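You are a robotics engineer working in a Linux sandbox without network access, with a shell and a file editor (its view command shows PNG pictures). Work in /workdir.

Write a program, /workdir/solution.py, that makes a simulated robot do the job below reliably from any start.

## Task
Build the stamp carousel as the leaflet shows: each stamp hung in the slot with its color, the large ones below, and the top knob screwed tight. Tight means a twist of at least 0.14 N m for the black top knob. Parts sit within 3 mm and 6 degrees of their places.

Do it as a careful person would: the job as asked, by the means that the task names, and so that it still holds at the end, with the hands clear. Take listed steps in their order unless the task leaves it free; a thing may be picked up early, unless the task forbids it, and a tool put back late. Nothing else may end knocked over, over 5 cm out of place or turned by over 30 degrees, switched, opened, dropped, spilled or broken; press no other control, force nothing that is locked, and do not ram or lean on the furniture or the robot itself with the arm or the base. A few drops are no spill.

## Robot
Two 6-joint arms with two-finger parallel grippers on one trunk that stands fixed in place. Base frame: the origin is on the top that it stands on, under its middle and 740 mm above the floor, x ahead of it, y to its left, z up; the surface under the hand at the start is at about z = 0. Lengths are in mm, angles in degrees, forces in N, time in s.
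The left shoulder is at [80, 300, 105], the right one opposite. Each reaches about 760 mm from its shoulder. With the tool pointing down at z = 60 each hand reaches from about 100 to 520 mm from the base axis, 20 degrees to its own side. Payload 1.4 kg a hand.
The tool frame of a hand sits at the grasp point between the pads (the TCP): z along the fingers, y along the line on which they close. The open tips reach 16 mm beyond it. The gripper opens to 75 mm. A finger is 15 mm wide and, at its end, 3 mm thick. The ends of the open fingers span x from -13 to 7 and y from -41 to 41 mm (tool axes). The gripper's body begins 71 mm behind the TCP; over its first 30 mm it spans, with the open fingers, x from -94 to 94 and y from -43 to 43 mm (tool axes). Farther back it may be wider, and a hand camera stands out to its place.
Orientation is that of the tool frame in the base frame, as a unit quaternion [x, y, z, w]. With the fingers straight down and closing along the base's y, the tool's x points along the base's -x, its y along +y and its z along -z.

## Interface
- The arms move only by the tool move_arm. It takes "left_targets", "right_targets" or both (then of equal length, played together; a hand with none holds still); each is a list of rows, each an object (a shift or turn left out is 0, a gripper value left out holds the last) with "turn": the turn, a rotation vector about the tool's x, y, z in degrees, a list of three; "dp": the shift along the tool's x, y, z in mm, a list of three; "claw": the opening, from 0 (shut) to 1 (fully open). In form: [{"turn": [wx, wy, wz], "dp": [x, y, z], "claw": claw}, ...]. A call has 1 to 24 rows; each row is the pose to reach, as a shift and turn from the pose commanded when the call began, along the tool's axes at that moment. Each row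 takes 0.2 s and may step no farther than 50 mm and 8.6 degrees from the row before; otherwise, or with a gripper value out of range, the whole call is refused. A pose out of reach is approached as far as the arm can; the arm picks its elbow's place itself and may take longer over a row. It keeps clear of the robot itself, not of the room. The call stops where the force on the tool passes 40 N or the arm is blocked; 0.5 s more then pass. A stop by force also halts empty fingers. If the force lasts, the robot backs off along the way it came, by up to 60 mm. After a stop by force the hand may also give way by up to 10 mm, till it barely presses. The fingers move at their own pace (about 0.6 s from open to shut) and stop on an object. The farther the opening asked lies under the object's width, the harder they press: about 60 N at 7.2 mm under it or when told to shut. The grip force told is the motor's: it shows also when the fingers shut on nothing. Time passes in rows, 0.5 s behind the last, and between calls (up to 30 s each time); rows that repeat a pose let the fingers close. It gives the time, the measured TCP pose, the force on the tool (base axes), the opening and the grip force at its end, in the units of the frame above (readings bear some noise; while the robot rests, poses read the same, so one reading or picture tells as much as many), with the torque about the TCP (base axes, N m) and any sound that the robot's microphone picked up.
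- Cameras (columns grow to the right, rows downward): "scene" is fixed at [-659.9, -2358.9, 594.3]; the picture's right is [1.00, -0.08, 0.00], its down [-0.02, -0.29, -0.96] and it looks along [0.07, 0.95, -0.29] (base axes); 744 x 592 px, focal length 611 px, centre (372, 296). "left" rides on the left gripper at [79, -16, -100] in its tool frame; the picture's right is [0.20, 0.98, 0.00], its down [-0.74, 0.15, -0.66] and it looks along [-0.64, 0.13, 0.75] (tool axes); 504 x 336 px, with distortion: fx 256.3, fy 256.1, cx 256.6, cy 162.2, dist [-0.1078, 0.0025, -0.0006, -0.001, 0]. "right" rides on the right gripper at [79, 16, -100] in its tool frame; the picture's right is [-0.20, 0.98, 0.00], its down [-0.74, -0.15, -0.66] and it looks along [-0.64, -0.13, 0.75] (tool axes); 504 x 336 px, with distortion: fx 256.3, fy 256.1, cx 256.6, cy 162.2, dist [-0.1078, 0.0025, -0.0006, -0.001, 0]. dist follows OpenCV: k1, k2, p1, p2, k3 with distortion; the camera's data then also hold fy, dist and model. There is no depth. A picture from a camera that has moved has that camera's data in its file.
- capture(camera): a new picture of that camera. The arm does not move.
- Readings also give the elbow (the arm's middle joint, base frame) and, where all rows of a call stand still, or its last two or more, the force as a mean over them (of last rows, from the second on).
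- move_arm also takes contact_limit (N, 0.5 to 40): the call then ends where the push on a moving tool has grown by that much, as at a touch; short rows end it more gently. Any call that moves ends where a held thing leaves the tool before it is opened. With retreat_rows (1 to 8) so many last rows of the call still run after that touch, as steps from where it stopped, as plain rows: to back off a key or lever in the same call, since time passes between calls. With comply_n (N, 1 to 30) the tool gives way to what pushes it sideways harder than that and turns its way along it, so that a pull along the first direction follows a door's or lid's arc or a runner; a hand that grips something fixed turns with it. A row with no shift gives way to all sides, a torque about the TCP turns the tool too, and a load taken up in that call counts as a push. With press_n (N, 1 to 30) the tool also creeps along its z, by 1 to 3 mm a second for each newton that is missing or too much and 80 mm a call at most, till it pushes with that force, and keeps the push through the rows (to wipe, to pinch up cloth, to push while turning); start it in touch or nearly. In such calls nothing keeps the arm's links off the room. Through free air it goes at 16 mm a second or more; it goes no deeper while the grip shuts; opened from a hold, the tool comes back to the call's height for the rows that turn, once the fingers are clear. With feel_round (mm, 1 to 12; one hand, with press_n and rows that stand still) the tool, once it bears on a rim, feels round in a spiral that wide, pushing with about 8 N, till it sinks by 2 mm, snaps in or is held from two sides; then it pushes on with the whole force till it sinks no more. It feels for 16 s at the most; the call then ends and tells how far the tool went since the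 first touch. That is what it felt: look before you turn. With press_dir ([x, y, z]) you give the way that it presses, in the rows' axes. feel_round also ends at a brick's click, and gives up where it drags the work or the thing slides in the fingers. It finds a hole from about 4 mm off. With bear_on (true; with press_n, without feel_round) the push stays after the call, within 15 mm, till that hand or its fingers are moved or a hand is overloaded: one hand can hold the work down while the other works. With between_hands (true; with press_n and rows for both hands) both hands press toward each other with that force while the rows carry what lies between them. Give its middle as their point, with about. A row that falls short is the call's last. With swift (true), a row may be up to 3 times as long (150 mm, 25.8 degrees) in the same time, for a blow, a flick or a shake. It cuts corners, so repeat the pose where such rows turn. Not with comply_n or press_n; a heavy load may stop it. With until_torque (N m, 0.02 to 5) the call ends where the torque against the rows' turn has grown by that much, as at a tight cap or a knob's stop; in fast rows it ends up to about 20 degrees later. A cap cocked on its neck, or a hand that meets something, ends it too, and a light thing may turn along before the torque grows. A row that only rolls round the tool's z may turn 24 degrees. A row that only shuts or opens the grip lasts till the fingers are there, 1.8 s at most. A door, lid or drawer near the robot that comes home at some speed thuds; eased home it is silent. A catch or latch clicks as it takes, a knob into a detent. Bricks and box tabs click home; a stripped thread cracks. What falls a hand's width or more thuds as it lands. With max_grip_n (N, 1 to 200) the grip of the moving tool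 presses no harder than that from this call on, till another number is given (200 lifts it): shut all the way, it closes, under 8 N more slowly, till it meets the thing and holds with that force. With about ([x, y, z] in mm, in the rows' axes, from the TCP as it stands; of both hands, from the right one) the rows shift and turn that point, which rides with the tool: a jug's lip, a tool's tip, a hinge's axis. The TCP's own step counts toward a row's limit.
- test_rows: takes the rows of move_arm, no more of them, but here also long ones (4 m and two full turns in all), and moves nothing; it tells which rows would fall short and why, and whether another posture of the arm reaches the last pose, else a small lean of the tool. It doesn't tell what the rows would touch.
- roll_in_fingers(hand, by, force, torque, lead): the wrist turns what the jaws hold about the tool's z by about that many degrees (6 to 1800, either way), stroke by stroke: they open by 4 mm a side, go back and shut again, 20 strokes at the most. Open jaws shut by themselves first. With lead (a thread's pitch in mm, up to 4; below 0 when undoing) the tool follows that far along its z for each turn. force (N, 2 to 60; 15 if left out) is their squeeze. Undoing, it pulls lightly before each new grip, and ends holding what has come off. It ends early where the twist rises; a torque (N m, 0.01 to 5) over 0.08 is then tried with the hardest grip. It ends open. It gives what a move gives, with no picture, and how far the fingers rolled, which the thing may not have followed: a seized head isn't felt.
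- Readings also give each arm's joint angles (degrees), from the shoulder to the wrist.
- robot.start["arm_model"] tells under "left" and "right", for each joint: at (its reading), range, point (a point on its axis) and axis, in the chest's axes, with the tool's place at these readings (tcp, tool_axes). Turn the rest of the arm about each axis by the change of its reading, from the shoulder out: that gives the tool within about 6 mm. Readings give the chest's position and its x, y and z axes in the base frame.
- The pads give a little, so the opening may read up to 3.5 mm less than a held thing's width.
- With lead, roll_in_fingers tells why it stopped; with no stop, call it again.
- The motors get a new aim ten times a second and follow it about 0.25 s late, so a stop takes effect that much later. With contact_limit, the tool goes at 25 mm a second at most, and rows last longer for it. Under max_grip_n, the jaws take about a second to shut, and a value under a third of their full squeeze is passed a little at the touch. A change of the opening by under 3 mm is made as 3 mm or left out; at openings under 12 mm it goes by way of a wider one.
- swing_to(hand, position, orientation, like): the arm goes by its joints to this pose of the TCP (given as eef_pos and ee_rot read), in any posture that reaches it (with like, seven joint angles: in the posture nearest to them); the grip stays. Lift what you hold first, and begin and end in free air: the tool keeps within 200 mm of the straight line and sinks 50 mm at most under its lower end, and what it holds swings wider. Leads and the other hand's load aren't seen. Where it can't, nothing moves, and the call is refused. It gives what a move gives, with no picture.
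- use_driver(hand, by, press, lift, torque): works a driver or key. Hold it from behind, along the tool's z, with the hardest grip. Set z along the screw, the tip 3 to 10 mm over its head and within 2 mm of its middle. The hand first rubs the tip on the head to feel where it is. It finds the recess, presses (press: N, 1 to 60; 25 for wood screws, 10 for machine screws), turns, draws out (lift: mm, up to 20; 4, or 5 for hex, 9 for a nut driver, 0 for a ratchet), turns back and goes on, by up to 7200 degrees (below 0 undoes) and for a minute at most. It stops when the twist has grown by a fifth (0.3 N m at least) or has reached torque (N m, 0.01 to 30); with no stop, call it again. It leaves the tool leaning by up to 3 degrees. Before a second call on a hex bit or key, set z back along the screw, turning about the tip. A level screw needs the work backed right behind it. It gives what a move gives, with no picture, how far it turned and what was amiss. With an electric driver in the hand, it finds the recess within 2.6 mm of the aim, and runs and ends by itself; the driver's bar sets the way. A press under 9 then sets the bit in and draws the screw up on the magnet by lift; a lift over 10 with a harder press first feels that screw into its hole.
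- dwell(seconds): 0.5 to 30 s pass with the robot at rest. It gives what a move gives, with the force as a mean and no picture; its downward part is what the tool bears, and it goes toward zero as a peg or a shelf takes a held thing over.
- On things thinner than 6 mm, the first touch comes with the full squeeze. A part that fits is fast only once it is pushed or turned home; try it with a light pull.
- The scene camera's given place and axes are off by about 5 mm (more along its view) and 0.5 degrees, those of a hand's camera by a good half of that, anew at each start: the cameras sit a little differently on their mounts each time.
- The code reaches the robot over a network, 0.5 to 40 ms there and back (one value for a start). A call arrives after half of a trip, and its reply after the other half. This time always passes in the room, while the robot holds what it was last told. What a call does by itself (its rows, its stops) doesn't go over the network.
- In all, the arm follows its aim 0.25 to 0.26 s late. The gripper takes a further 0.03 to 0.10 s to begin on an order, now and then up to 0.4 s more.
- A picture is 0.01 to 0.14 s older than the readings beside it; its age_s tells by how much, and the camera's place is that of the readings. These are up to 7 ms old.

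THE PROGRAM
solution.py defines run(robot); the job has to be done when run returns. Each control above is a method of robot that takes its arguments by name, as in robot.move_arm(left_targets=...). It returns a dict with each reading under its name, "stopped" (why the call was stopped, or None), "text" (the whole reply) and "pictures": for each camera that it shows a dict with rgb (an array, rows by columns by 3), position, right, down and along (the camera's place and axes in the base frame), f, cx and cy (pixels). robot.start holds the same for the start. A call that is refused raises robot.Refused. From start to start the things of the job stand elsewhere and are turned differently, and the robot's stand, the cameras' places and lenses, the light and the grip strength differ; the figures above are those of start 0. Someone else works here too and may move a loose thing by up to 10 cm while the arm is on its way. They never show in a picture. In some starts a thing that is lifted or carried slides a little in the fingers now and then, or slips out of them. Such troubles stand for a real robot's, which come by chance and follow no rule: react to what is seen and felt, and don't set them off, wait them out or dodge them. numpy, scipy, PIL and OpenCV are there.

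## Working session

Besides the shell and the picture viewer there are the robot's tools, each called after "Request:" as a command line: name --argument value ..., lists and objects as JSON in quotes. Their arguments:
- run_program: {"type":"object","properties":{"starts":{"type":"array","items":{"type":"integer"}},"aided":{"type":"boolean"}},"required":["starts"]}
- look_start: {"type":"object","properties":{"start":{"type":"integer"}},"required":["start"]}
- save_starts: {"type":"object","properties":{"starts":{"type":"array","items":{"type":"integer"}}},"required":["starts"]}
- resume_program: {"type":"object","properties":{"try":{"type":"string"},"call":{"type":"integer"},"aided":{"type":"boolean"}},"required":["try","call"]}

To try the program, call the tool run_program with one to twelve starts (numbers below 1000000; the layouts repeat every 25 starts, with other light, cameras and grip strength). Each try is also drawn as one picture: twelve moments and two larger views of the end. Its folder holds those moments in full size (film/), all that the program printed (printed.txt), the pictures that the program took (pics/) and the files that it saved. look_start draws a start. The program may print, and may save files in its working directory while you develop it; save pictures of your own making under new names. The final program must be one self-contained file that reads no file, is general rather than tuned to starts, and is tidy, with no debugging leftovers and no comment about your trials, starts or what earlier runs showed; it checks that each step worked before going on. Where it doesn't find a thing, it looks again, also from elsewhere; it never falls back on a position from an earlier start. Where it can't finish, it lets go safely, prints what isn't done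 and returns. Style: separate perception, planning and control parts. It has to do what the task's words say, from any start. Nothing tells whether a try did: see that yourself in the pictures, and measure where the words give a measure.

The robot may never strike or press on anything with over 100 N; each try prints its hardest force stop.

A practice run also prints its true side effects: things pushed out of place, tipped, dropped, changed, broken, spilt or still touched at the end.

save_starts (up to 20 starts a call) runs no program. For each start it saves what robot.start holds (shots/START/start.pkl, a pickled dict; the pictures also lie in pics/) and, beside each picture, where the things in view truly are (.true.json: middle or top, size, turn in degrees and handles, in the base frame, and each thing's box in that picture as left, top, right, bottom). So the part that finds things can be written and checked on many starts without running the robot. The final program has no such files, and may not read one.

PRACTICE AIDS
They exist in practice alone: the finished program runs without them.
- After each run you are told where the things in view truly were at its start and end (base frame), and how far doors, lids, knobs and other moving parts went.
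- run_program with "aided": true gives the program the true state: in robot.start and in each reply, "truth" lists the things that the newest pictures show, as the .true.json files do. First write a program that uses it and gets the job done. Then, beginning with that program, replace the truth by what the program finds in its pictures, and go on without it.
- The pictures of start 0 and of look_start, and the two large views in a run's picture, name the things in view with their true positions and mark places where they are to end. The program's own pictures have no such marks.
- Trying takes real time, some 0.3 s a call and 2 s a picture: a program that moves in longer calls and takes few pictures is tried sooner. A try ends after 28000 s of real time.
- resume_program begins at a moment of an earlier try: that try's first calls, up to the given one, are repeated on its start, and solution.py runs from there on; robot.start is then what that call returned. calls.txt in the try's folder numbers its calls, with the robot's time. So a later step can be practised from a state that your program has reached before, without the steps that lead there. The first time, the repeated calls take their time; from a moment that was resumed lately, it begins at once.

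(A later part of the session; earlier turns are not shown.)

Request:
run_program --starts '[408,409,410,411,412,413,414,415,416,417]' --aided true

```text
start 408: the program ran to its end; ended at 1734 s after 875 calls; force stops 0; side effects: none; picture: runs/053_start408/film.png
truly, at the start (base frame, mm): long wooden sleeve middle [210.0, 156.0, 33.0], turned -41.0 degrees; large stamp wheel middle [400.0, 468.0, 15.0], turned -177.0 degrees; large red stamp middle [243.0, 463.0, 32.0], turned 2.0 degrees; large blue stamp middle [273.0, 337.0, 32.0], turned -170.0 degrees; large yellow stamp middle [470.0, 602.0, 32.0], turned -23.0 degrees; large green stamp middle [54.0, 443.0, 32.0], turned -92.0 degrees; large pink stamp middle [325.0, 692.0, 32.0], turned 55.0 degrees; large teal stamp middle [182.0, 411.0, 32.0], turned -138.0 degrees; large orange stamp middle [267.0, 661.0, 32.0], turned 78.0 degrees; short wooden sleeve middle [468.0, 70.0, 23.0], turned 87.0 degrees; small stamp wheel middle [516.0, -58.0, 15.0], turned 90.0 degrees; small black stamp middle [119.0, -51.0, 29.0], turned 16.0 degrees; small green stamp middle [319.0, 41.0, 29.0], turned -93.0 degrees; small red stamp middle [340.0, -83.0, 29.0], turned 122.0 degrees; small yellow stamp middle [320.0, -21.0, 29.0], turned 111.0 degrees; black top knob middle [388.0, 36.0, 15.0], turned -83.0 degrees
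truly, at the end (base frame, mm): large stamp wheel middle [334.0, 241.0, 98.0], turned -122.0 degrees; large red stamp middle [297.0, 183.0, 75.0], turned -31.0 degrees; large blue stamp middle [348.0, 174.0, 75.0], turned 13.0 degrees; large yellow stamp middle [392.0, 204.0, 75.0], turned 58.0 degrees; large purple stamp middle [401.0, 257.0, 75.0], turned 103.0 degrees; large teal stamp middle [275.0, 277.0, 75.0], turned -122.0 degrees; large orange stamp middle [266.0, 226.0, 75.0], turned -77.0 degrees; small stamp wheel middle [334.0, 241.0, 173.0], turned -156.0 degrees; small black stamp middle [287.0, 222.0, 153.0], turned -67.0 degrees; small orange stamp middle [327.0, 191.0, 153.0], turned -5.0 degrees; small green stamp middle [375.0, 211.0, 153.0], turned 53.0 degrees; small red stamp middle [380.0, 263.0, 153.0], turned 113.0 degrees; small blue stamp middle [340.0, 293.0, 153.0], turned 172.0 degrees; small yellow stamp middle [292.0, 273.0, 153.0], turned -127.0 degrees; brass collar middle [333.0, 241.0, 192.0], turned 150.0 degrees; black top knob middle [334.0, 241.0, 212.0], turned -18.0 degrees
Trying again: stopped in row 7 (left hand): the held thing left the tool; the commanded pose is now the measured one.
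The carousel is built and its knob is tight.
VERDICT ?brass collar !black top knob [  54.  -205.  -196.5] -2/0.3/bl4 0/-1.6/bl1 -1/-1.3/bl0 -1/-1.0/re3 -1/0.2/ye5 0/-0.9/gr4 -1/-1.2/gr2 0/-0.9/te6 0/-1.1/pu3 0/-0.1/pi5 0/-0.4/or7 1/-1.5/or1 1/-1.2/re0 0/-1.2/ye2
calls 875 pics 190 clock 1734 real 1114 cpu 93

start 409: the program ran to its end; ended at 2089 s after 1004 calls; force stops 0; side effects: none; picture: runs/053_start409/film.png
truly, at the start (base frame, mm): long wooden sleeve middle [463.0, 63.0, 33.0], turned -177.0 degrees; large stamp wheel middle [411.0, 439.0, 15.0], turned -10.0 degrees; large red stamp middle [449.0, 238.0, 32.0], turned 23.0 degrees; large blue stamp middle [203.0, 539.0, 32.0], turned 123.0 degrees; large green stamp middle [180.0, 175.0, 32.0], turned 136.0 degrees; large pink stamp middle [140.0, 378.0, 32.0], turned 160.0 degrees; large teal stamp middle [310.0, 275.0, 32.0], turned 110.0 degrees; large orange stamp middle [174.0, 270.0, 32.0], turned 80.0 degrees; short wooden sleeve middle [378.0, 50.0, 23.0], turned 96.0 degrees; small stamp wheel middle [429.0, -57.0, 15.0], turned 89.0 degrees; small black stamp middle [371.0, -194.0, 29.0], turned 82.0 degrees; small orange stamp middle [205.0, -220.0, 29.0], turned 44.0 degrees; small green stamp middle [52.0, -83.0, 29.0], turned 123.0 degrees; small blue stamp middle [274.0, -143.0, 29.0], turned -118.0 degrees; small yellow stamp middle [505.0, 131.0, 29.0], turned 73.0 degrees; black top knob middle [161.0, 80.0, 15.0], turned -49.0 degrees
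truly, at the end (base frame, mm): long wooden sleeve middle [334.0, 141.0, 51.0], turned 178.0 degrees; large stamp wheel middle [335.0, 140.0, 98.0], turned -178.0 degrees; large red stamp middle [266.0, 138.0, 75.0], turned -88.0 degrees; large blue stamp middle [288.0, 89.0, 75.0], turned -42.0 degrees; large yellow stamp middle [338.0, 71.0, 75.0], turned 1.0 degrees; large green stamp middle [404.0, 144.0, 75.0], turned 92.0 degrees; large pink stamp middle [140.0, 378.0, 32.0], turned 160.0 degrees; large teal stamp middle [332.0, 209.0, 75.0], turned -177.0 degrees; large orange stamp middle [284.0, 187.0, 75.0], turned -132.0 degrees; short wooden sleeve middle [335.0, 141.0, 136.0], turned 133.0 degrees; small stamp wheel middle [334.0, 140.0, 173.0], turned -98.0 degrees; small black stamp middle [327.0, 90.0, 153.0], turned -5.0 degrees; small orange stamp middle [375.0, 109.0, 153.0], turned 53.0 degrees; small green stamp middle [383.0, 159.0, 153.0], turned 113.0 degrees; small red stamp middle [341.0, 191.0, 153.0], turned 173.0 degrees; small blue stamp middle [294.0, 172.0, 153.0], turned -129.0 degrees
Trying again: stopped in row 5 (left hand): the held thing left the tool; the commanded pose is now the measured one.
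Trying again: the large green stamp is not where it was.
Trying again: stopped in row 6 (left hand): the held thing left the tool; the commanded pose is now the measured one.
Trying again: no hand can look there.
Trying again: no hand can look there.
Trying again: no hand can look there.
Trying again: no hand can look there.
Trying again: no hand can look there.
Trying again: no hand can look there.
Trying again: no hand can look there.
Trying again: no hand can look there.
Trying again: no hand can look there.
Trying again: no hand can look there.
Trying again: no hand can look there.
Trying again: no hand can look there.
Trying again: no hand can look there.
Trying again: no hand can look there.
Trying again: no hand can look there.
Trying again: no hand can look there.
Trying again: no hand can look there.
Trying again: no hand can look there.
Trying again: no hand can look there.
Trying again: no hand can look there.
Trying again: no hand can look there.
Trying again: no hand can look there.
Trying again: no hand can look there.
Trying again: no hand can look there.
Trying again: no hand can look there.
Trying again: no hand can look there.
Trying again: no hand can look there.
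Trying again: no hand can look there.
Trying again: no hand can look there.
Not done: large purple stamp not fitted, large pink stamp not fitted.
VERDICT ?brass collar !black top knob [-174.   -60.  -196.5] 0/-1.0/re0 1/0.6/gr2 0/-0.9/gr4 !small yellow stamp -27/119.2/ye4 3/-1.5/bl0 1/-0.9/te6 1/-0.6/bl1 1/-0.5/re3 -1/-0.9/ye2 1/-0.6/or7 !large purple stamp -26/313.8/pu7 -2/-0.6/bl4 1/-0.6/or1 !large pink stamp -67/237.7/pi7
calls 1004 pics 218 clock 2089 real 1284 cpu 182

start 410: the program ran to its end; ended at 1924 s after 943 calls; force stops 0; side effects: none; picture: runs/053_start410/film.png
truly, at the start (base frame, mm): long wooden sleeve middle [427.0, 232.0, 33.0], turned 104.0 degrees; large stamp wheel middle [435.0, 431.0, 15.0], turned -94.0 degrees; large red stamp middle [306.0, 565.0, 32.0], turned 132.0 degrees; large blue stamp middle [296.0, 285.0, 32.0], turned -37.0 degrees; large yellow stamp middle [370.0, 244.0, 32.0], turned 126.0 degrees; large green stamp middle [216.0, 392.0, 32.0], turned -71.0 degrees; large pink stamp middle [274.0, 483.0, 32.0], turned 143.0 degrees; large teal stamp middle [299.0, 369.0, 32.0], turned -70.0 degrees; large orange stamp middle [59.0, 452.0, 32.0], turned 104.0 degrees; short wooden sleeve middle [465.0, 178.0, 23.0], turned -73.0 degrees; small stamp wheel middle [398.0, -55.0, 15.0], turned 131.0 degrees; small black stamp middle [149.0, -128.0, 29.0], turned 68.0 degrees; small orange stamp middle [175.0, 131.0, 29.0], turned -146.0 degrees; small green stamp middle [258.0, -202.0, 29.0], turned 176.0 degrees; small red stamp middle [225.0, 156.0, 29.0], turned -12.0 degrees; small blue stamp middle [227.0, 86.0, 29.0], turned -99.0 degrees
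truly, at the end (base frame, mm): long wooden sleeve middle [335.0, 140.0, 51.0], turned 71.0 degrees; large stamp wheel middle [335.0, 141.0, 98.0], turned -35.0 degrees; large purple stamp middle [323.0, 209.0, 75.0], turned -170.0 degrees; large green stamp middle [278.0, 181.0, 75.0], turned -125.0 degrees; large pink stamp middle [266.0, 130.0, 75.0], turned -80.0 degrees; large teal stamp middle [295.0, 84.0, 75.0], turned -36.0 degrees; large orange stamp middle [347.0, 73.0, 75.0], turned 9.0 degrees; small stamp wheel middle [335.0, 140.0, 173.0], turned 7.0 degrees; small orange stamp middle [354.0, 187.0, 153.0], turned 158.0 degrees; small green stamp middle [304.0, 181.0, 153.0], turned -141.0 degrees; small red stamp middle [284.0, 134.0, 153.0], turned -83.0 degrees; small blue stamp middle [314.0, 93.0, 153.0], turned -23.0 degrees; small yellow stamp middle [365.0, 99.0, 153.0], turned 37.0 degrees; brass collar middle [335.0, 140.0, 192.0], turned -142.0 degrees; black top knob middle [335.0, 140.0, 212.0], turned -9.0 degrees; yellow tab card middle [297.0, -382.0, 14.0], turned 0.0 degrees
The carousel is built and its knob is tight.
VERDICT ?black top knob 0/-0.9/pu3 -1/-0.4/te6 0/-0.4/gr4 0/-0.1/pi5 0/-1.2/ye2 0/-1.6/bl0 0/-0.6/re3 1/-1.2/re0 0/-0.5/bl4 1/-1.1/bl1 0/-1.2/ye5 2/-0.6/gr2 -1/-0.9/or7 1/-1.3/or1
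calls 943 pics 200 clock 1924 real 1211 cpu 89

start 411: the program ran to its end; ended at 1677 s after 865 calls; force stops 0; side effects: none; picture: runs/053_start411/film.png
truly, at the start (base frame, mm): long wooden sleeve middle [504.0, -325.0, 33.0], turned 65.0 degrees; large stamp wheel middle [421.0, 55.0, 15.0], turned -50.0 degrees; large yellow stamp middle [205.0, 153.0, 32.0], turned -178.0 degrees; large purple stamp middle [339.0, 261.0, 32.0], turned 158.0 degrees; large green stamp middle [410.0, 248.0, 32.0], turned -102.0 degrees; large pink stamp middle [65.0, -153.0, 32.0], turned 63.0 degrees; large teal stamp middle [229.0, 264.0, 32.0], turned 41.0 degrees; large orange stamp middle [169.0, -183.0, 32.0], turned -150.0 degrees; short wooden sleeve middle [360.0, -290.0, 23.0], turned -120.0 degrees; small stamp wheel middle [422.0, -456.0, 15.0], turned -175.0 degrees; small black stamp middle [158.0, -392.0, 29.0], turned 109.0 degrees; small orange stamp middle [264.0, -371.0, 29.0], turned -71.0 degrees; small green stamp middle [233.0, -187.0, 29.0], turned 92.0 degrees; small red stamp middle [132.0, -324.0, 29.0], turned -164.0 degrees; small yellow stamp middle [272.0, -279.0, 29.0], turned -169.0 degrees; brass collar middle [438.0, -128.0, 4.0], turned 126.0 degrees
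truly, at the end (base frame, mm): long wooden sleeve middle [333.0, -159.0, 51.0], turned 75.0 degrees; large stamp wheel middle [332.0, -159.0, 98.0], turned -172.0 degrees; large red stamp middle [264.0, -169.0, 75.0], turned -82.0 degrees; large blue stamp middle [289.0, -214.0, 75.0], turned -37.0 degrees; large yellow stamp middle [341.0, -228.0, 75.0], turned 7.0 degrees; large purple stamp middle [388.0, -200.0, 75.0], turned 52.0 degrees; large green stamp middle [401.0, -149.0, 75.0], turned 98.0 degrees; large teal stamp middle [321.0, -90.0, 75.0], turned -172.0 degrees; large orange stamp middle [276.0, -117.0, 75.0], turned -127.0 degrees; short wooden sleeve middle [332.0, -160.0, 136.0], turned -176.0 degrees; small stamp wheel middle [333.0, -160.0, 173.0], turned 140.0 degrees; small black stamp middle [293.0, -128.0, 153.0], turned -129.0 degrees; small orange stamp middle [285.0, -178.0, 153.0], turned -70.0 degrees; small green stamp middle [323.0, -210.0, 153.0], turned -10.0 degrees; small red stamp middle [371.0, -193.0, 153.0], turned 50.0 degrees; small blue stamp middle [380.0, -142.0, 153.0], turned 111.0 degrees
Trying again: the hand would come too near the robot's body.
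Trying again: the hand would come too near the robot's body.
The carousel is built and its knob is tight.
VERDICT !brass collar [ 106.   31. -188.] !black top knob [ 148.  -112.  -196.5] 0/0.0/or7 1/-1.7/bl4 0/-1.7/re3 -1/-0.6/pu3 0/-1.3/re0 0/-1.0/gr2 0/-0.2/bl1 0/-0.1/te6 0/-1.6/pi5 0/-0.3/gr4 0/-1.5/ye5 1/-0.8/bl0 -1/-0.4/ye2 0/-0.7/or1
calls 865 pics 185 clock 1677 real 1037 cpu 83

start 412: the program ran to its end; ended at 1979 s after 1003 calls; force stops 0; side effects: none; picture: runs/053_start412/film.png
truly, at the start (base frame, mm): long wooden sleeve middle [500.0, 153.0, 33.0], turned 14.0 degrees; large stamp wheel middle [356.0, 382.0, 15.0], turned -5.0 degrees; large red stamp middle [235.0, 226.0, 32.0], turned -107.0 degrees; large blue stamp middle [120.0, 466.0, 32.0], turned -4.0 degrees; large yellow stamp middle [149.0, 32.0, 32.0], turned -24.0 degrees; large purple stamp middle [165.0, 317.0, 32.0], turned -8.0 degrees; large green stamp middle [212.0, 420.0, 32.0], turned -94.0 degrees; large pink stamp middle [269.0, 563.0, 32.0], turned 17.0 degrees; large teal stamp middle [141.0, 527.0, 32.0], turned 36.0 degrees; large orange stamp middle [454.0, 37.0, 32.0], turned -57.0 degrees; short wooden sleeve middle [299.0, 236.0, 23.0], turned -169.0 degrees; small stamp wheel middle [414.0, -107.0, 15.0], turned -130.0 degrees; small orange stamp middle [213.0, 151.0, 29.0], turned -104.0 degrees; small green stamp middle [215.0, 78.0, 29.0], turned 29.0 degrees; small red stamp middle [207.0, 7.0, 29.0], turned 117.0 degrees; small blue stamp middle [97.0, -149.0, 29.0], turned 74.0 degrees
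truly, at the end (base frame, mm): large stamp wheel middle [335.0, 140.0, 98.0], turned 95.0 degrees; large blue stamp middle [282.0, 185.0, 75.0], turned -130.0 degrees; large yellow stamp middle [266.0, 135.0, 75.0], turned -85.0 degrees; large green stamp middle [340.0, 71.0, 75.0], turned 5.0 degrees; large pink stamp middle [388.0, 94.0, 75.0], turned 49.0 degrees; large teal stamp middle [405.0, 145.0, 75.0], turned 95.0 degrees; small stamp wheel middle [336.0, 141.0, 173.0], turned -74.0 degrees; small black stamp middle [349.0, 91.0, 153.0], turned 17.0 degrees; small orange stamp middle [385.0, 128.0, 153.0], turned 76.0 degrees; small green stamp middle [372.0, 177.0, 153.0], turned 137.0 degrees; small red stamp middle [321.0, 190.0, 153.0], turned -164.0 degrees; small blue stamp middle [286.0, 154.0, 153.0], turned -104.0 degrees; small yellow stamp middle [301.0, 103.0, 153.0], turned -45.0 degrees; brass collar middle [335.0, 140.0, 192.0], turned 75.0 degrees; black top knob middle [335.0, 141.0, 212.0], turned 35.0 degrees; yellow tab card middle [297.0, -382.0, 14.0], turned 0.0 degrees
Trying again: the hand would come too near the robot's body.
Trying again: the hand would come too near the robot's body.
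Trying again: the hand would come too near the robot's body.
The carousel is built and its knob is tight.
VERDICT 1/-0.3/bl0 0/-0.8/re0 0/-1.2/or7 0/-0.8/re3 1/-1.1/gr2 0/-0.5/bl1 0/-0.8/gr4 0/0.2/te6 0/-1.3/or1 0/-0.3/bl4 0/-0.8/ye2 -1/0.2/pi5 0/1.1/pu3 -1/-0.3/ye5
calls 1003 pics 196 clock 1979 real 1262 cpu 93

start 413: the program ran to its end; ended at 1792 s after 907 calls; force stops 0; side effects: none; picture: runs/053_start413/film.png
truly, at the start (base frame, mm): long wooden sleeve middle [503.0, 43.0, 33.0], turned -139.0 degrees; large stamp wheel middle [451.0, 404.0, 15.0], turned -133.0 degrees; large red stamp middle [270.0, 259.0, 32.0], turned -5.0 degrees; large yellow stamp middle [223.0, 17.0, 32.0], turned 27.0 degrees; large purple stamp middle [241.0, 494.0, 32.0], turned -119.0 degrees; large green stamp middle [137.0, -9.0, 32.0], turned 123.0 degrees; large pink stamp middle [248.0, 164.0, 32.0], turned 155.0 degrees; large teal stamp middle [458.0, 181.0, 32.0], turned 101.0 degrees; large orange stamp middle [314.0, 196.0, 32.0], turned 44.0 degrees; short wooden sleeve middle [423.0, 12.0, 23.0], turned -9.0 degrees; small stamp wheel middle [405.0, -244.0, 15.0], turned -102.0 degrees; small black stamp middle [211.0, 108.0, 29.0], turned 63.0 degrees; small orange stamp middle [270.0, -135.0, 29.0], turned 145.0 degrees; small green stamp middle [200.0, -214.0, 29.0], turned 107.0 degrees; small blue stamp middle [136.0, 49.0, 29.0], turned -154.0 degrees; small yellow stamp middle [56.0, -56.0, 29.0], turned 7.0 degrees
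truly, at the end (base frame, mm): large stamp wheel middle [335.0, 41.0, 98.0], turned 27.0 degrees; large red stamp middle [396.0, 71.0, 75.0], turned 117.0 degrees; large yellow stamp middle [302.0, 102.0, 75.0], turned -154.0 degrees; large purple stamp middle [268.0, 63.0, 75.0], turned -108.0 degrees; large green stamp middle [272.0, 10.0, 75.0], turned -63.0 degrees; large pink stamp middle [312.0, -26.0, 75.0], turned -18.0 degrees; large teal stamp middle [365.0, -21.0, 75.0], turned 26.0 degrees; large orange stamp middle [400.0, 18.0, 75.0], turned 69.0 degrees; short wooden sleeve middle [335.0, 41.0, 136.0], turned 62.0 degrees; small stamp wheel middle [335.0, 40.0, 173.0], turned 80.0 degrees; small black stamp middle [345.0, 92.0, 153.0], turned 170.0 degrees; small orange stamp middle [296.0, 73.0, 153.0], turned -130.0 degrees; small green stamp middle [287.0, 23.0, 153.0], turned -69.0 degrees; small red stamp middle [327.0, -12.0, 153.0], turned -12.0 degrees; small blue stamp middle [375.0, 7.0, 153.0], turned 52.0 degrees; small yellow stamp middle [384.0, 57.0, 153.0], turned 110.0 degrees
Trying again: row 9 (row 9: the arm can't take that pose from this posture; short by 4.0 mm and 0.0 degrees).
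Trying again: the small red stamp faces another way.
The carousel is built and its knob is tight.
VERDICT !brass collar [   3. -149. -188.] ?black top knob -1/-1.1/te6 0/-0.9/or1 0/0.2/gr4 0/0.5/pu3 0/1.0/bl0 2/-0.1/bl4 0/0.8/pi5 4/-0.7/bl1 0/-2.0/re0 1/-1.1/gr2 -2/0.6/re3 -1/-0.6/ye2 -3/-1.1/or7 0/-0.1/ye5
calls 907 pics 186 clock 1792 real 1140 cpu 82

start 414: the program ran to its end; ended at 2015 s after 1062 calls; force stops 0; side effects: none; picture: runs/053_start414/film.png
truly, at the start (base frame, mm): long wooden sleeve middle [246.0, 126.0, 33.0], turned -109.0 degrees; large stamp wheel middle [391.0, 299.0, 15.0], turned -47.0 degrees; large red stamp middle [218.0, 245.0, 32.0], turned -170.0 degrees; large blue stamp middle [214.0, 506.0, 32.0], turned 30.0 degrees; large yellow stamp middle [165.0, 146.0, 32.0], turned -77.0 degrees; large purple stamp middle [121.0, 71.0, 32.0], turned 108.0 degrees; large green stamp middle [143.0, 318.0, 32.0], turned 53.0 degrees; large pink stamp middle [241.0, 71.0, 32.0], turned 83.0 degrees; large orange stamp middle [442.0, 127.0, 32.0], turned -86.0 degrees; short wooden sleeve middle [212.0, -263.0, 23.0], turned -20.0 degrees; small stamp wheel middle [394.0, -192.0, 15.0], turned -32.0 degrees; small orange stamp middle [207.0, -202.0, 29.0], turned 172.0 degrees; small green stamp middle [159.0, -319.0, 29.0], turned 121.0 degrees; small red stamp middle [152.0, 14.0, 29.0], turned -111.0 degrees; small blue stamp middle [518.0, 32.0, 29.0], turned -141.0 degrees; small yellow stamp middle [267.0, -296.0, 29.0], turned -171.0 degrees
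truly, at the end (base frame, mm): long wooden sleeve middle [334.0, 40.0, 51.0], turned 165.0 degrees; large stamp wheel middle [335.0, 40.0, 98.0], turned 34.0 degrees; large red stamp middle [391.0, 79.0, 75.0], turned 124.0 degrees; large blue stamp middle [348.0, 108.0, 75.0], turned 169.0 degrees; large yellow stamp middle [295.0, 96.0, 75.0], turned -146.0 degrees; large purple stamp middle [266.0, 54.0, 75.0], turned -100.0 degrees; large green stamp middle [277.0, 1.0, 75.0], turned -55.0 degrees; large pink stamp middle [321.0, -28.0, 75.0], turned -12.0 degrees; large teal stamp middle [374.0, -19.0, 75.0], turned 34.0 degrees; large orange stamp middle [403.0, 27.0, 75.0], turned 80.0 degrees; small stamp wheel middle [335.0, 40.0, 173.0], turned -66.0 degrees; small black stamp middle [358.0, -7.0, 153.0], turned 24.0 degrees; small orange stamp middle [387.0, 36.0, 153.0], turned 87.0 degrees; small green stamp middle [366.0, 82.0, 153.0], turned 146.0 degrees; small red stamp middle [315.0, 88.0, 153.0], turned -156.0 degrees; small blue stamp middle [284.0, 46.0, 153.0], turned -96.0 degrees
Trying again: the large wheel is not where it was.
Trying again: the hand would come too near the robot's body.
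Trying again: the hand would come too near the robot's body.
Trying again: the hand would come too near the robot's body.
Trying again: the wheel is not to be seen.
Trying again: the wheel is not to be seen.
Trying again: the wheel is not to be seen.
Trying again: the wheel is not to be seen.
The carousel is built and its knob is tight.
VERDICT ?brass collar !black top knob [ 113.   -12.  -196.5] 0/-0.8/bl1 -1/-0.6/pi5 0/-1.2/ye2 0/0.3/bl0 0/-1.8/re0 2/0.2/gr2 1/-0.1/gr4 1/-0.8/or7 0/-0.6/bl4 3/0.2/or1 !small yellow stamp -109/112.1/ye4 0/0.7/te6 1/0.4/pu3 0/0.0/re3
calls 1062 pics 207 clock 2015 real 1264 cpu 107

start 415: the program ran to its end; ended at 1624 s after 829 calls; force stops 0; side effects: none; picture: runs/053_start415/film.png
truly, at the start (base frame, mm): long wooden sleeve middle [428.0, 232.0, 33.0], turned -110.0 degrees; large stamp wheel middle [424.0, 383.0, 15.0], turned -69.0 degrees; large red stamp middle [423.0, 534.0, 32.0], turned 167.0 degrees; large blue stamp middle [180.0, 438.0, 32.0], turned -118.0 degrees; large yellow stamp middle [121.0, 129.0, 32.0], turned 168.0 degrees; large green stamp middle [283.0, 534.0, 32.0], turned 177.0 degrees; large teal stamp middle [307.0, 23.0, 32.0], turned 2.0 degrees; large orange stamp middle [470.0, 109.0, 32.0], turned -166.0 degrees; short wooden sleeve middle [484.0, 175.0, 23.0], turned 96.0 degrees; small stamp wheel middle [448.0, -123.0, 15.0], turned 84.0 degrees; small black stamp middle [90.0, -134.0, 29.0], turned 169.0 degrees; small orange stamp middle [187.0, 110.0, 29.0], turned 141.0 degrees; small green stamp middle [170.0, 165.0, 29.0], turned -3.0 degrees; small red stamp middle [388.0, 4.0, 29.0], turned -105.0 degrees; small blue stamp middle [196.0, -169.0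, 29.0], turned 168.0 degrees; small yellow stamp middle [118.0, 11.0, 29.0], turned 21.0 degrees
truly, at the end (base frame, mm): long wooden sleeve middle [334.0, 143.0, 51.0], turned -134.0 degrees; large stamp wheel middle [334.0, 143.0, 98.0], turned -38.0 degrees; large red stamp middle [388.0, 100.0, 75.0], turned 53.0 degrees; large blue stamp middle [403.0, 151.0, 75.0], turned 97.0 degrees; large yellow stamp middle [377.0, 199.0, 75.0], turned 142.0 degrees; large purple stamp middle [327.0, 211.0, 75.0], turned -172.0 degrees; large green stamp middle [279.0, 185.0, 75.0], turned -128.0 degrees; large pink stamp middle [265.0, 134.0, 75.0], turned -86.0 degrees; large teal stamp middle [291.0, 89.0, 75.0], turned -39.0 degrees; large orange stamp middle [342.0, 73.0, 75.0], turned 7.0 degrees; small stamp wheel middle [334.0, 143.0, 173.0], turned 64.0 degrees; small black stamp middle [356.0, 190.0, 153.0], turned 154.0 degrees; small orange stamp middle [304.0, 185.0, 153.0], turned -146.0 degrees; small green stamp middle [282.0, 139.0, 153.0], turned -86.0 degrees; small red stamp middle [311.0, 98.0, 153.0], turned -26.0 degrees; small blue stamp middle [363.0, 101.0, 153.0], turned 36.0 degrees
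The carousel is built and its knob is tight.
VERDICT ?brass collar ?black top knob 1/-1.0/re0 0/-0.5/bl1 0/-1.5/re3 -1/-1.0/te6 0/-0.8/gr4 0/0.5/or7 2/-0.4/bl4 1/-1.6/pu3 0/0.2/gr2 0/-0.1/bl0 -3/-0.4/pi5 0/0.6/ye2 0/-0.4/or1 3/-1.8/ye5
calls 829 pics 174 clock 1624 real 1054 cpu 79

start 416: the program ran to its end; ended at 1811 s after 920 calls; force stops 0; side effects: none; picture: runs/053_start416/film.png
truly, at the start (base frame, mm): long wooden sleeve middle [422.0, 130.0, 33.0], turned 171.0 degrees; large stamp wheel middle [409.0, 291.0, 15.0], turned -81.0 degrees; large red stamp middle [214.0, 41.0, 32.0], turned -37.0 degrees; large blue stamp middle [275.0, 475.0, 32.0], turned 84.0 degrees; large purple stamp middle [220.0, 480.0, 32.0], turned -61.0 degrees; large green stamp middle [122.0, 124.0, 32.0], turned -13.0 degrees; large pink stamp middle [224.0, 285.0, 32.0], turned 130.0 degrees; large teal stamp middle [137.0, -20.0, 32.0], turned 90.0 degrees; large orange stamp middle [270.0, 399.0, 32.0], turned -53.0 degrees; short wooden sleeve middle [518.0, 91.0, 23.0], turned -111.0 degrees; small stamp wheel middle [418.0, -193.0, 15.0], turned 70.0 degrees; small orange stamp middle [369.0, -61.0, 29.0], turned -50.0 degrees; small green stamp middle [465.0, -18.0, 29.0], turned -164.0 degrees; small blue stamp middle [142.0, -90.0, 29.0], turned 4.0 degrees; small yellow stamp middle [291.0, 145.0, 29.0], turned -6.0 degrees; brass collar middle [214.0, 214.0, 4.0], turned 21.0 degrees
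truly, at the end (base frame, mm): large stamp wheel middle [335.0, 41.0, 98.0], turned -161.0 degrees; large red stamp middle [269.0, 19.0, 75.0], turned -71.0 degrees; large blue stamp middle [304.0, -21.0, 75.0], turned -26.0 degrees; large yellow stamp middle [357.0, -24.0, 75.0], turned 19.0 degrees; large purple stamp middle [398.0, 12.0, 75.0], turned 64.0 degrees; large green stamp middle [400.0, 63.0, 75.0], turned 108.0 degrees; large teal stamp middle [312.0, 107.0, 75.0], turned -163.0 degrees; large orange stamp middle [272.0, 72.0, 75.0], turned -115.0 degrees; short wooden sleeve middle [335.0, 41.0, 136.0], turned -125.0 degrees; small stamp wheel middle [335.0, 41.0, 173.0], turned 36.0 degrees; small black stamp middle [376.0, 72.0, 153.0], turned 126.0 degrees; small orange stamp middle [330.0, 93.0, 153.0], turned -174.0 degrees; small green stamp middle [288.0, 62.0, 153.0], turned -114.0 degrees; small red stamp middle [293.0, 11.0, 153.0], turned -54.0 degrees; small blue stamp middle [340.0, -9.0, 153.0], turned 6.0 degrees; small yellow stamp middle [381.0, 20.0, 153.0], turned 67.0 degrees
Trying again: the small black stamp faces another way.
The carousel is built and its knob is tight.
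VERDICT !brass collar [-119.  174. -110.] !black top knob [ -72.  -230.  -196.5] 0/-0.6/pu3 0/-0.4/re0 0/-0.4/re3 -1/-1.4/gr4 1/0.2/or7 0/0.2/or1 0/-1.8/bl4 0/-0.7/bl1 0/-0.6/pi5 0/-0.5/gr2 -2/-0.1/te6 0/-0.6/bl0 0/-1.4/ye2 1/-1.4/ye5
calls 920 pics 184 clock 1811 real 1163 cpu 83

start 417: the program ran to its end; ended at 1843 s after 917 calls; force stops 0; side effects: none; picture: runs/053_start417/film.png
truly, at the start (base frame, mm): long wooden sleeve middle [456.0, -45.0, 33.0], turned 65.0 degrees; large stamp wheel middle [384.0, 153.0, 15.0], turned -90.0 degrees; large red stamp middle [156.0, 363.0, 32.0], turned 96.0 degrees; large blue stamp middle [242.0, 276.0, 32.0], turned 24.0 degrees; large yellow stamp middle [455.0, 356.0, 32.0], turned -108.0 degrees; large purple stamp middle [189.0, 204.0, 32.0], turned 103.0 degrees; large green stamp middle [420.0, 32.0, 32.0], turned -174.0 degrees; large pink stamp middle [137.0, 9.0, 32.0], turned -162.0 degrees; large teal stamp middle [362.0, -203.0, 32.0], turned -150.0 degrees; large orange stamp middle [120.0, -62.0, 32.0], turned 81.0 degrees; short wooden sleeve middle [492.0, 4.0, 23.0], turned 19.0 degrees; small stamp wheel middle [424.0, -313.0, 15.0], turned 180.0 degrees; small black stamp middle [226.0, -366.0, 29.0], turned -178.0 degrees; small orange stamp middle [428.0, -146.0, 29.0], turned -29.0 degrees; small green stamp middle [154.0, -247.0, 29.0], turned -16.0 degrees; small red stamp middle [396.0, -422.0, 29.0], turned 154.0 degrees
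truly, at the end (base frame, mm): large stamp wheel middle [334.0, -57.0, 98.0], turned -171.0 degrees; large red stamp middle [266.0, -69.0, 75.0], turned -82.0 degrees; large blue stamp middle [295.0, -114.0, 75.0], turned -36.0 degrees; large yellow stamp middle [346.0, -125.0, 75.0], turned 10.0 degrees; large purple stamp middle [390.0, -98.0, 75.0], turned 55.0 degrees; large green stamp middle [402.0, -46.0, 75.0], turned 100.0 degrees; large teal stamp middle [323.0, 11.0, 75.0], turned -172.0 degrees; large orange stamp middle [278.0, -18.0, 75.0], turned -126.0 degrees; short wooden sleeve middle [335.0, -57.0, 136.0], turned 14.0 degrees; small stamp wheel middle [335.0, -57.0, 173.0], turned 159.0 degrees; small black stamp middle [286.0, -39.0, 153.0], turned -111.0 degrees; small orange stamp middle [295.0, -90.0, 153.0], turned -51.0 degrees; small green stamp middle [343.0, -107.0, 153.0], turned 9.0 degrees; small red stamp middle [383.0, -76.0, 153.0], turned 70.0 degrees; small blue stamp middle [376.0, -25.0, 153.0], turned 129.0 degrees; small yellow stamp middle [327.0, -7.0, 153.0], turned -169.0 degrees
Trying again: the large green stamp faces another way.
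Trying again: the small orange stamp faces another way.
Trying again: the hand would come too near the robot's body.
Trying again: the hand would come too near the robot's body.
The carousel is built and its knob is tight.
VERDICT ?brass collar ?black top knob -1/-1.1/te6 1/-1.1/gr4 0/0.2/bl0 0/-0.9/bl1 0/-1.4/gr2 0/-0.6/pi5 1/-0.6/pu3 0/-1.8/or7 1/-0.4/re3 -1/-0.9/re0 0/-0.1/or1 0/0.0/bl4 2/-1.4/ye5 1/-0.9/ye2
calls 917 pics 192 clock 1843 real 1136 cpu 79
```

```bash
cd /workdir/runs; grep -n -E "TROUBLE|SEARCH|READ_LABEL|refind|STOP|SOUND" 053_start409/trace.txt | cut -c1-170 | awk 'NR<=26'; echo; grep -n -B2 "too near" 053_start41[1247]/trace.txt | grep -E "TAKE|SLOT|TABLE|TURN|POST" | cut -c1-170
```

```text
68:[255 p78 532s] READ_LABEL large blue stamp
71:[257 p79 536s] READ_LABEL large orange stamp
73:[263 p80 549s]   refind large teal stamp (125, 0.7) False [0. 0.] 0 label 2.5 lean 0 0
75:[263 p80 549s] READ_LABEL large purple stamp
96:[301 p87 630s]    STOP stopped in row 5 (left hand): the held thing left the tool; the commanded pose is now the measured one
98:[304 p87 633s]   TROUBLE stopped in row 5 (left hand): the held thing left the tool; the commanded pose is now the measured one
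99:[304 p87 633s] SEARCH large green stamp
100:[311 p90 642s]   refind large green stamp (220, 0.7) True [24.1 14.4] -21 label 0.0 lean 88 89
109:[331 p94 706s]   refind large green stamp (125, 0.66) True [-6.  1.] 11 label 0.0 lean 88 89
110:[332 p94 708s]   TROUBLE the large green stamp is not where it was
114:[342 p95 732s]    STOP stopped in row 6 (left hand): the held thing left the tool; the commanded pose is now the measured one
116:[345 p95 734s]   TROUBLE stopped in row 6 (left hand): the held thing left the tool; the commanded pose is now the measured one
117:[345 p95 734s] SEARCH large green stamp
118:[353 p98 751s]   refind large green stamp (220, 0.7) False [0. 0.] 0 label 0.0 lean 88 89
119:[362 p101 776s]   refind large purple stamp (125, 0.7) False [0. 0.] 0 label 1.6 lean 0 0
120:[362 p101 776s]   refind large green stamp (220, 0.7) False [0. 0.] 0 label 0.0 lean 88 89
122:[366 p102 791s]   refind large green stamp (240, 0.66) True [ 20.5 -36.4] 0 label 0.0 lean 88 89
222:[521 p135 1105s]   TROUBLE no hand can look there
225:[521 p135 1105s]   TROUBLE no hand can look there
228:[521 p135 1105s]   TROUBLE no hand can look there
231:[521 p135 1105s]   TROUBLE no hand can look there
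234:[521 p135 1105s]   TROUBLE no hand can look there
237:[521 p135 1105s]   TROUBLE no hand can look there
240:[521 p135 1105s]   TROUBLE no hand can look there
243:[521 p135 1105s]   TROUBLE no hand can look there
246:[521 p135 1105s]   TROUBLE no hand can look there

053_start412/trace.txt-259-[533 p126 1122s] TAKE left small blue stamp cost 1.2 tilt 33 way 0 ang 0.0 [  87.1 -148.4    0. ]
053_start412/trace.txt-262-[539 p127 1134s] TAKE left small blue stamp cost 2.7 tilt 33 way 0 ang 0.0 [  87.1 -148.5    0. ]
```

```bash
cd /workdir && cat src/k_control.py
```

```text
# ======================================================================================
# Control: moving a soft arm precisely
# ======================================================================================

class Stopped(Trouble):
    """The robot ended a move before its last row."""


class Friction:
    """How far each joint trails its command, learned from the moves made."""

    USUAL = np.array([[0.42, 0.0, 0.0], [0.38, 0.15, -0.1], [0.45, 0.13, -0.25],
                      [0.95, 0.38, -0.05], [0.9, 0.8, 0.0], [0.7, 0.0, 0.0]])
    FIRMNESS = np.diag([2.0, 40.0, 3.0])
    SOFTNESS = np.array([0.72, 0.72, 0.72, 5.7, 5.7, 5.7])

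    def __init__(self):
        self.normal = np.tile(self.FIRMNESS, (6, 1, 1))
        self.moment = self.USUAL @ self.FIRMNESS
        self.terms = self.USUAL.copy()
        self.payload = 0.0

    def band(self, joints):
        """The middle and half the width of the range of commands at which a joint stays put."""
        sag = self.SOFTNESS * gravity_load(joints, 0, self.payload)
        return self.terms[:, 2] - sag, self.terms[:, 0] + self.terms[:, 1] * abs(gravity_load(joints))

    def learn(self, joints, short, sense):
        """Takes in by how much the joints that moved in this sense fell short."""
        causes = np.stack([sense, sense * abs(gravity_load(joints)), np.ones(6)], 1)
        causes *= ((sense != 0) & (abs(short) < 0.7))[:, None]
        self.normal += causes[:, :, None] * causes[:, None]
        self.moment += causes * (np.sum(causes * self.terms, 1) + short)[:, None]
        self.terms = np.linalg.solve(self.normal, self.moment[..., None])[..., 0]


def paced(path, speed, ease):
    """Rows along a path of joints, about speed mm each; with ease they die down at the end."""
    steps = np.maximum(np.linalg.norm(np.diff(links(path)[1][:, :3, 3], axis=0), axis=1),
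                       5 * abs(np.diff(path, axis=0)).max(1))
    length = np.r_[0, np.cumsum(steps + 1e-6)]
    places, step = [0.0], 0.0
    while places[-1] < length[-1]:
        left = length[-1] - places[-1]
        step = min(speed, step + 14, 0.42 * left + 0.25 if ease else 0.6 * left + 5)
        places.append(places[-1] + step)
    return np.stack([np.interp(places[1:], length, joint) for joint in path.T], 1)


class Arm:
    """One arm: its readings, its model and the moves that it can make."""

    ROWS, ROW_SHIFT, ROW_TURN = 24, 48.0, 8.3

    def __init__(self, robot, hand, model):
        self.robot, self.hand, self.model = robot, hand, model
        self.friction = Friction()
        self.claw, self.sense = 1.0, np.zeros(6)
        self._read(robot.start)
        self.command = self.joints.copy()

    def _read(self, reply):
        """Takes the joints from all that tells about them: their own readings and the tool's pose."""
        angles, side = reply[f"{self.hand}_joint angles"], -SIDES[self.hand]
        joints = np.array([side * angles[0], angles[1], angles[3], angles[4], side * (angles[5] - 90),
                           side * angles[6]])
        told = frame(Rotation.from_quat(reply[f"{self.hand}_ee_rot"]).as_matrix(), reply[f"{self.hand}_eef_pos"])
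        misses = to_twist(inverse(arm_base(self.hand) @ links(joints + 0.01 * np.eye(7, 6, -1))[1]) @ told)
        slope = (misses[0] - misses[1:]).T / 0.01
        self.joints = joints + np.linalg.solve(slope.T @ slope + 2.5 * np.eye(6), slope.T @ misses[0])
        self.opening = reply[f"{self.hand}_width"]
        self.torque = reply[f"{self.hand}_wrist_torque"][2]

    @property
    def pose(self):
        return self.model.tool(self.joints, self.sense)

    @property
    def strain(self):
        """Each joint's push as a share of its friction: beyond 1, something holds it back."""
        middle, half = self.friction.band(self.joints)
        return (self.command - self.joints - middle) / half

    @property
    def behind(self):
        """A small level step against the way in which a push from below bends the soft wrist."""
        return self.pose[:3, :3] @ (TOOL_OFFSET + WRIST / 2 * UP) * [-0.01, -0.01, 0]

    def synchronize(self):
        """Makes the robot's commanded pose a known one, where the arm is."""
        self.command = np.clip(self.joints + self.friction.band(self.joints)[0], JOINT_LOW + 1, JOINT_HIGH - 1)
        pose = arm_base(self.hand) @ links(self.command)[1]
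        try:
            self._read(self.robot.swing_to(hand=self.hand, position=pose[:3, 3].tolist(),
                                           orientation=Rotation.from_matrix(pose[:3, :3]).as_quat().tolist()))
        except self.robot.Refused:
            self.command = self.joints.copy()

    def _rows(self, commands):
        steps = to_twist(inverse(links(self.command)[1]) @ links(commands)[1])
        return {f"{self.hand}_targets": [{"dp": step[:3].tolist(), "turn": step[3:].tolist(), "claw": self.claw}
                                         for step in steps]}

    def send(self, commands, **options):
        """Plays these joint commands, a row for each, and more where a step is too long for one."""
        rows = [self.command]
        for command in np.clip(commands, JOINT_LOW + 0.3, JOINT_HIGH - 0.3):
            shift, turn = gap(*links([rows[-1], command])[1])
            count = int(1.05 * max(shift / self.ROW_SHIFT, turn / self.ROW_TURN)) + 1
            rows.extend(np.linspace(rows[-1], command, count + 1)[1:])
        for end in range(len(rows), 1, -self.ROWS)[::-1]:
            batch = rows[max(end - self.ROWS, 1):end]
            try:
                reply = self.robot.move_arm(**self._rows(batch), **options)
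            except self.robot.Refused as refusal:
                raise Stopped(refusal) from None
            self._read(reply)
            self.command = batch[-1]
            hindrance = reply["stopped"] or next((reply[key] for key in reply if "out of reach" in key), None)
            if hindrance:
                self.synchronize()
                raise Stopped(hindrance)

    def _leading(self, rows):
        """Commands that are ahead of these joints by their friction, and the way each pushes at the end."""
        pushes = [np.clip(self.strain, -1, 1)]
        for move in np.diff(rows, axis=0, prepend=[self.joints]):
            pushes.append(np.clip(pushes[-1] + move / 0.2, -1, 1))
            self.sense = np.clip(self.sense + move / 0.2, -1, 1)
        middle, half = self.friction.band(rows)
        return rows + middle + half * pushes[1:], pushes[-1]

    def push_through(self, rows, **options):
        """Plays these joints, a row for each, and keeps pushing at the end."""
        self.send(self._leading(rows)[0], **options)

    def relax(self):
        self.send([self.joints + self.friction.band(self.joints)[0]])

    def follow(self, path, speed=38.0, end="rest"):
        """Leads the joints along the path.

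        It ends at "rest", eased in with the joints relaxed, the same after a "touch" that may
        have held it back, still pushing ("push"), or just "roughly".
        """
        eased = end in ("rest", "touch")
        rows = paced(np.vstack([self.joints, path]), speed, eased)
        slid = abs(rows[-1] - np.vstack([self.joints, rows])[-9:][0]) > 0.7
        commands, push = self._leading(rows)
        if eased:
            commands = np.vstack([commands, commands[-1] - np.outer([0, 0.5, 1], self.friction.band(rows[-1])[1] * push)])
        self.send(commands)
        if end == "rest":
            self.friction.learn(self.joints, rows[-1] - self.joints, np.rint(push) * slid)

    def joints_along(self, poses):
        """The readings at which the tool is at these poses, when it comes there along them."""
        moves = np.diff(self.model.joints(poses), axis=0, prepend=[self.model.joints(self.pose)])
        path = self.model.joints(poses, np.clip(self.sense + np.cumsum(moves, 0) / 0.2, -1, 1))
        if joint_room(path).min() < 0:
            raise Trouble("out of reach")
        return path

    def assure(self, poses):
        """Makes sure that the robot will let the tool pass these poses, and not halt it near its body."""
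        path = self.joints_along(poses)
        middle, half = self.friction.band(path)
        commands = path + middle + half * np.sign(np.diff(path, axis=0, prepend=[self.joints]))
        with suppress(self.robot.Refused):
            if any("fall short" in key for key in self.robot.test_rows(**self._rows(commands))):
                raise Trouble("the hand would come too near the robot's body")

    def slide(self, *poses, speed=10.0, end="rest"):
        """Moves the tool through the poses on straight lines."""
        lines = [between(a, b, np.linspace(0, 1, int(sum(gap(a, b)) / 8) + 2)[1:])
                 for a, b in zip((self.pose,) + poses, poses)]
        self.follow(self.joints_along(np.concatenate(lines)), speed, end)

    def grip(self, opening, force=200):
        self.claw = float(np.clip(opening / FULL_OPENING, 0, 1))
        self.send([self.command], max_grip_n=force)
```

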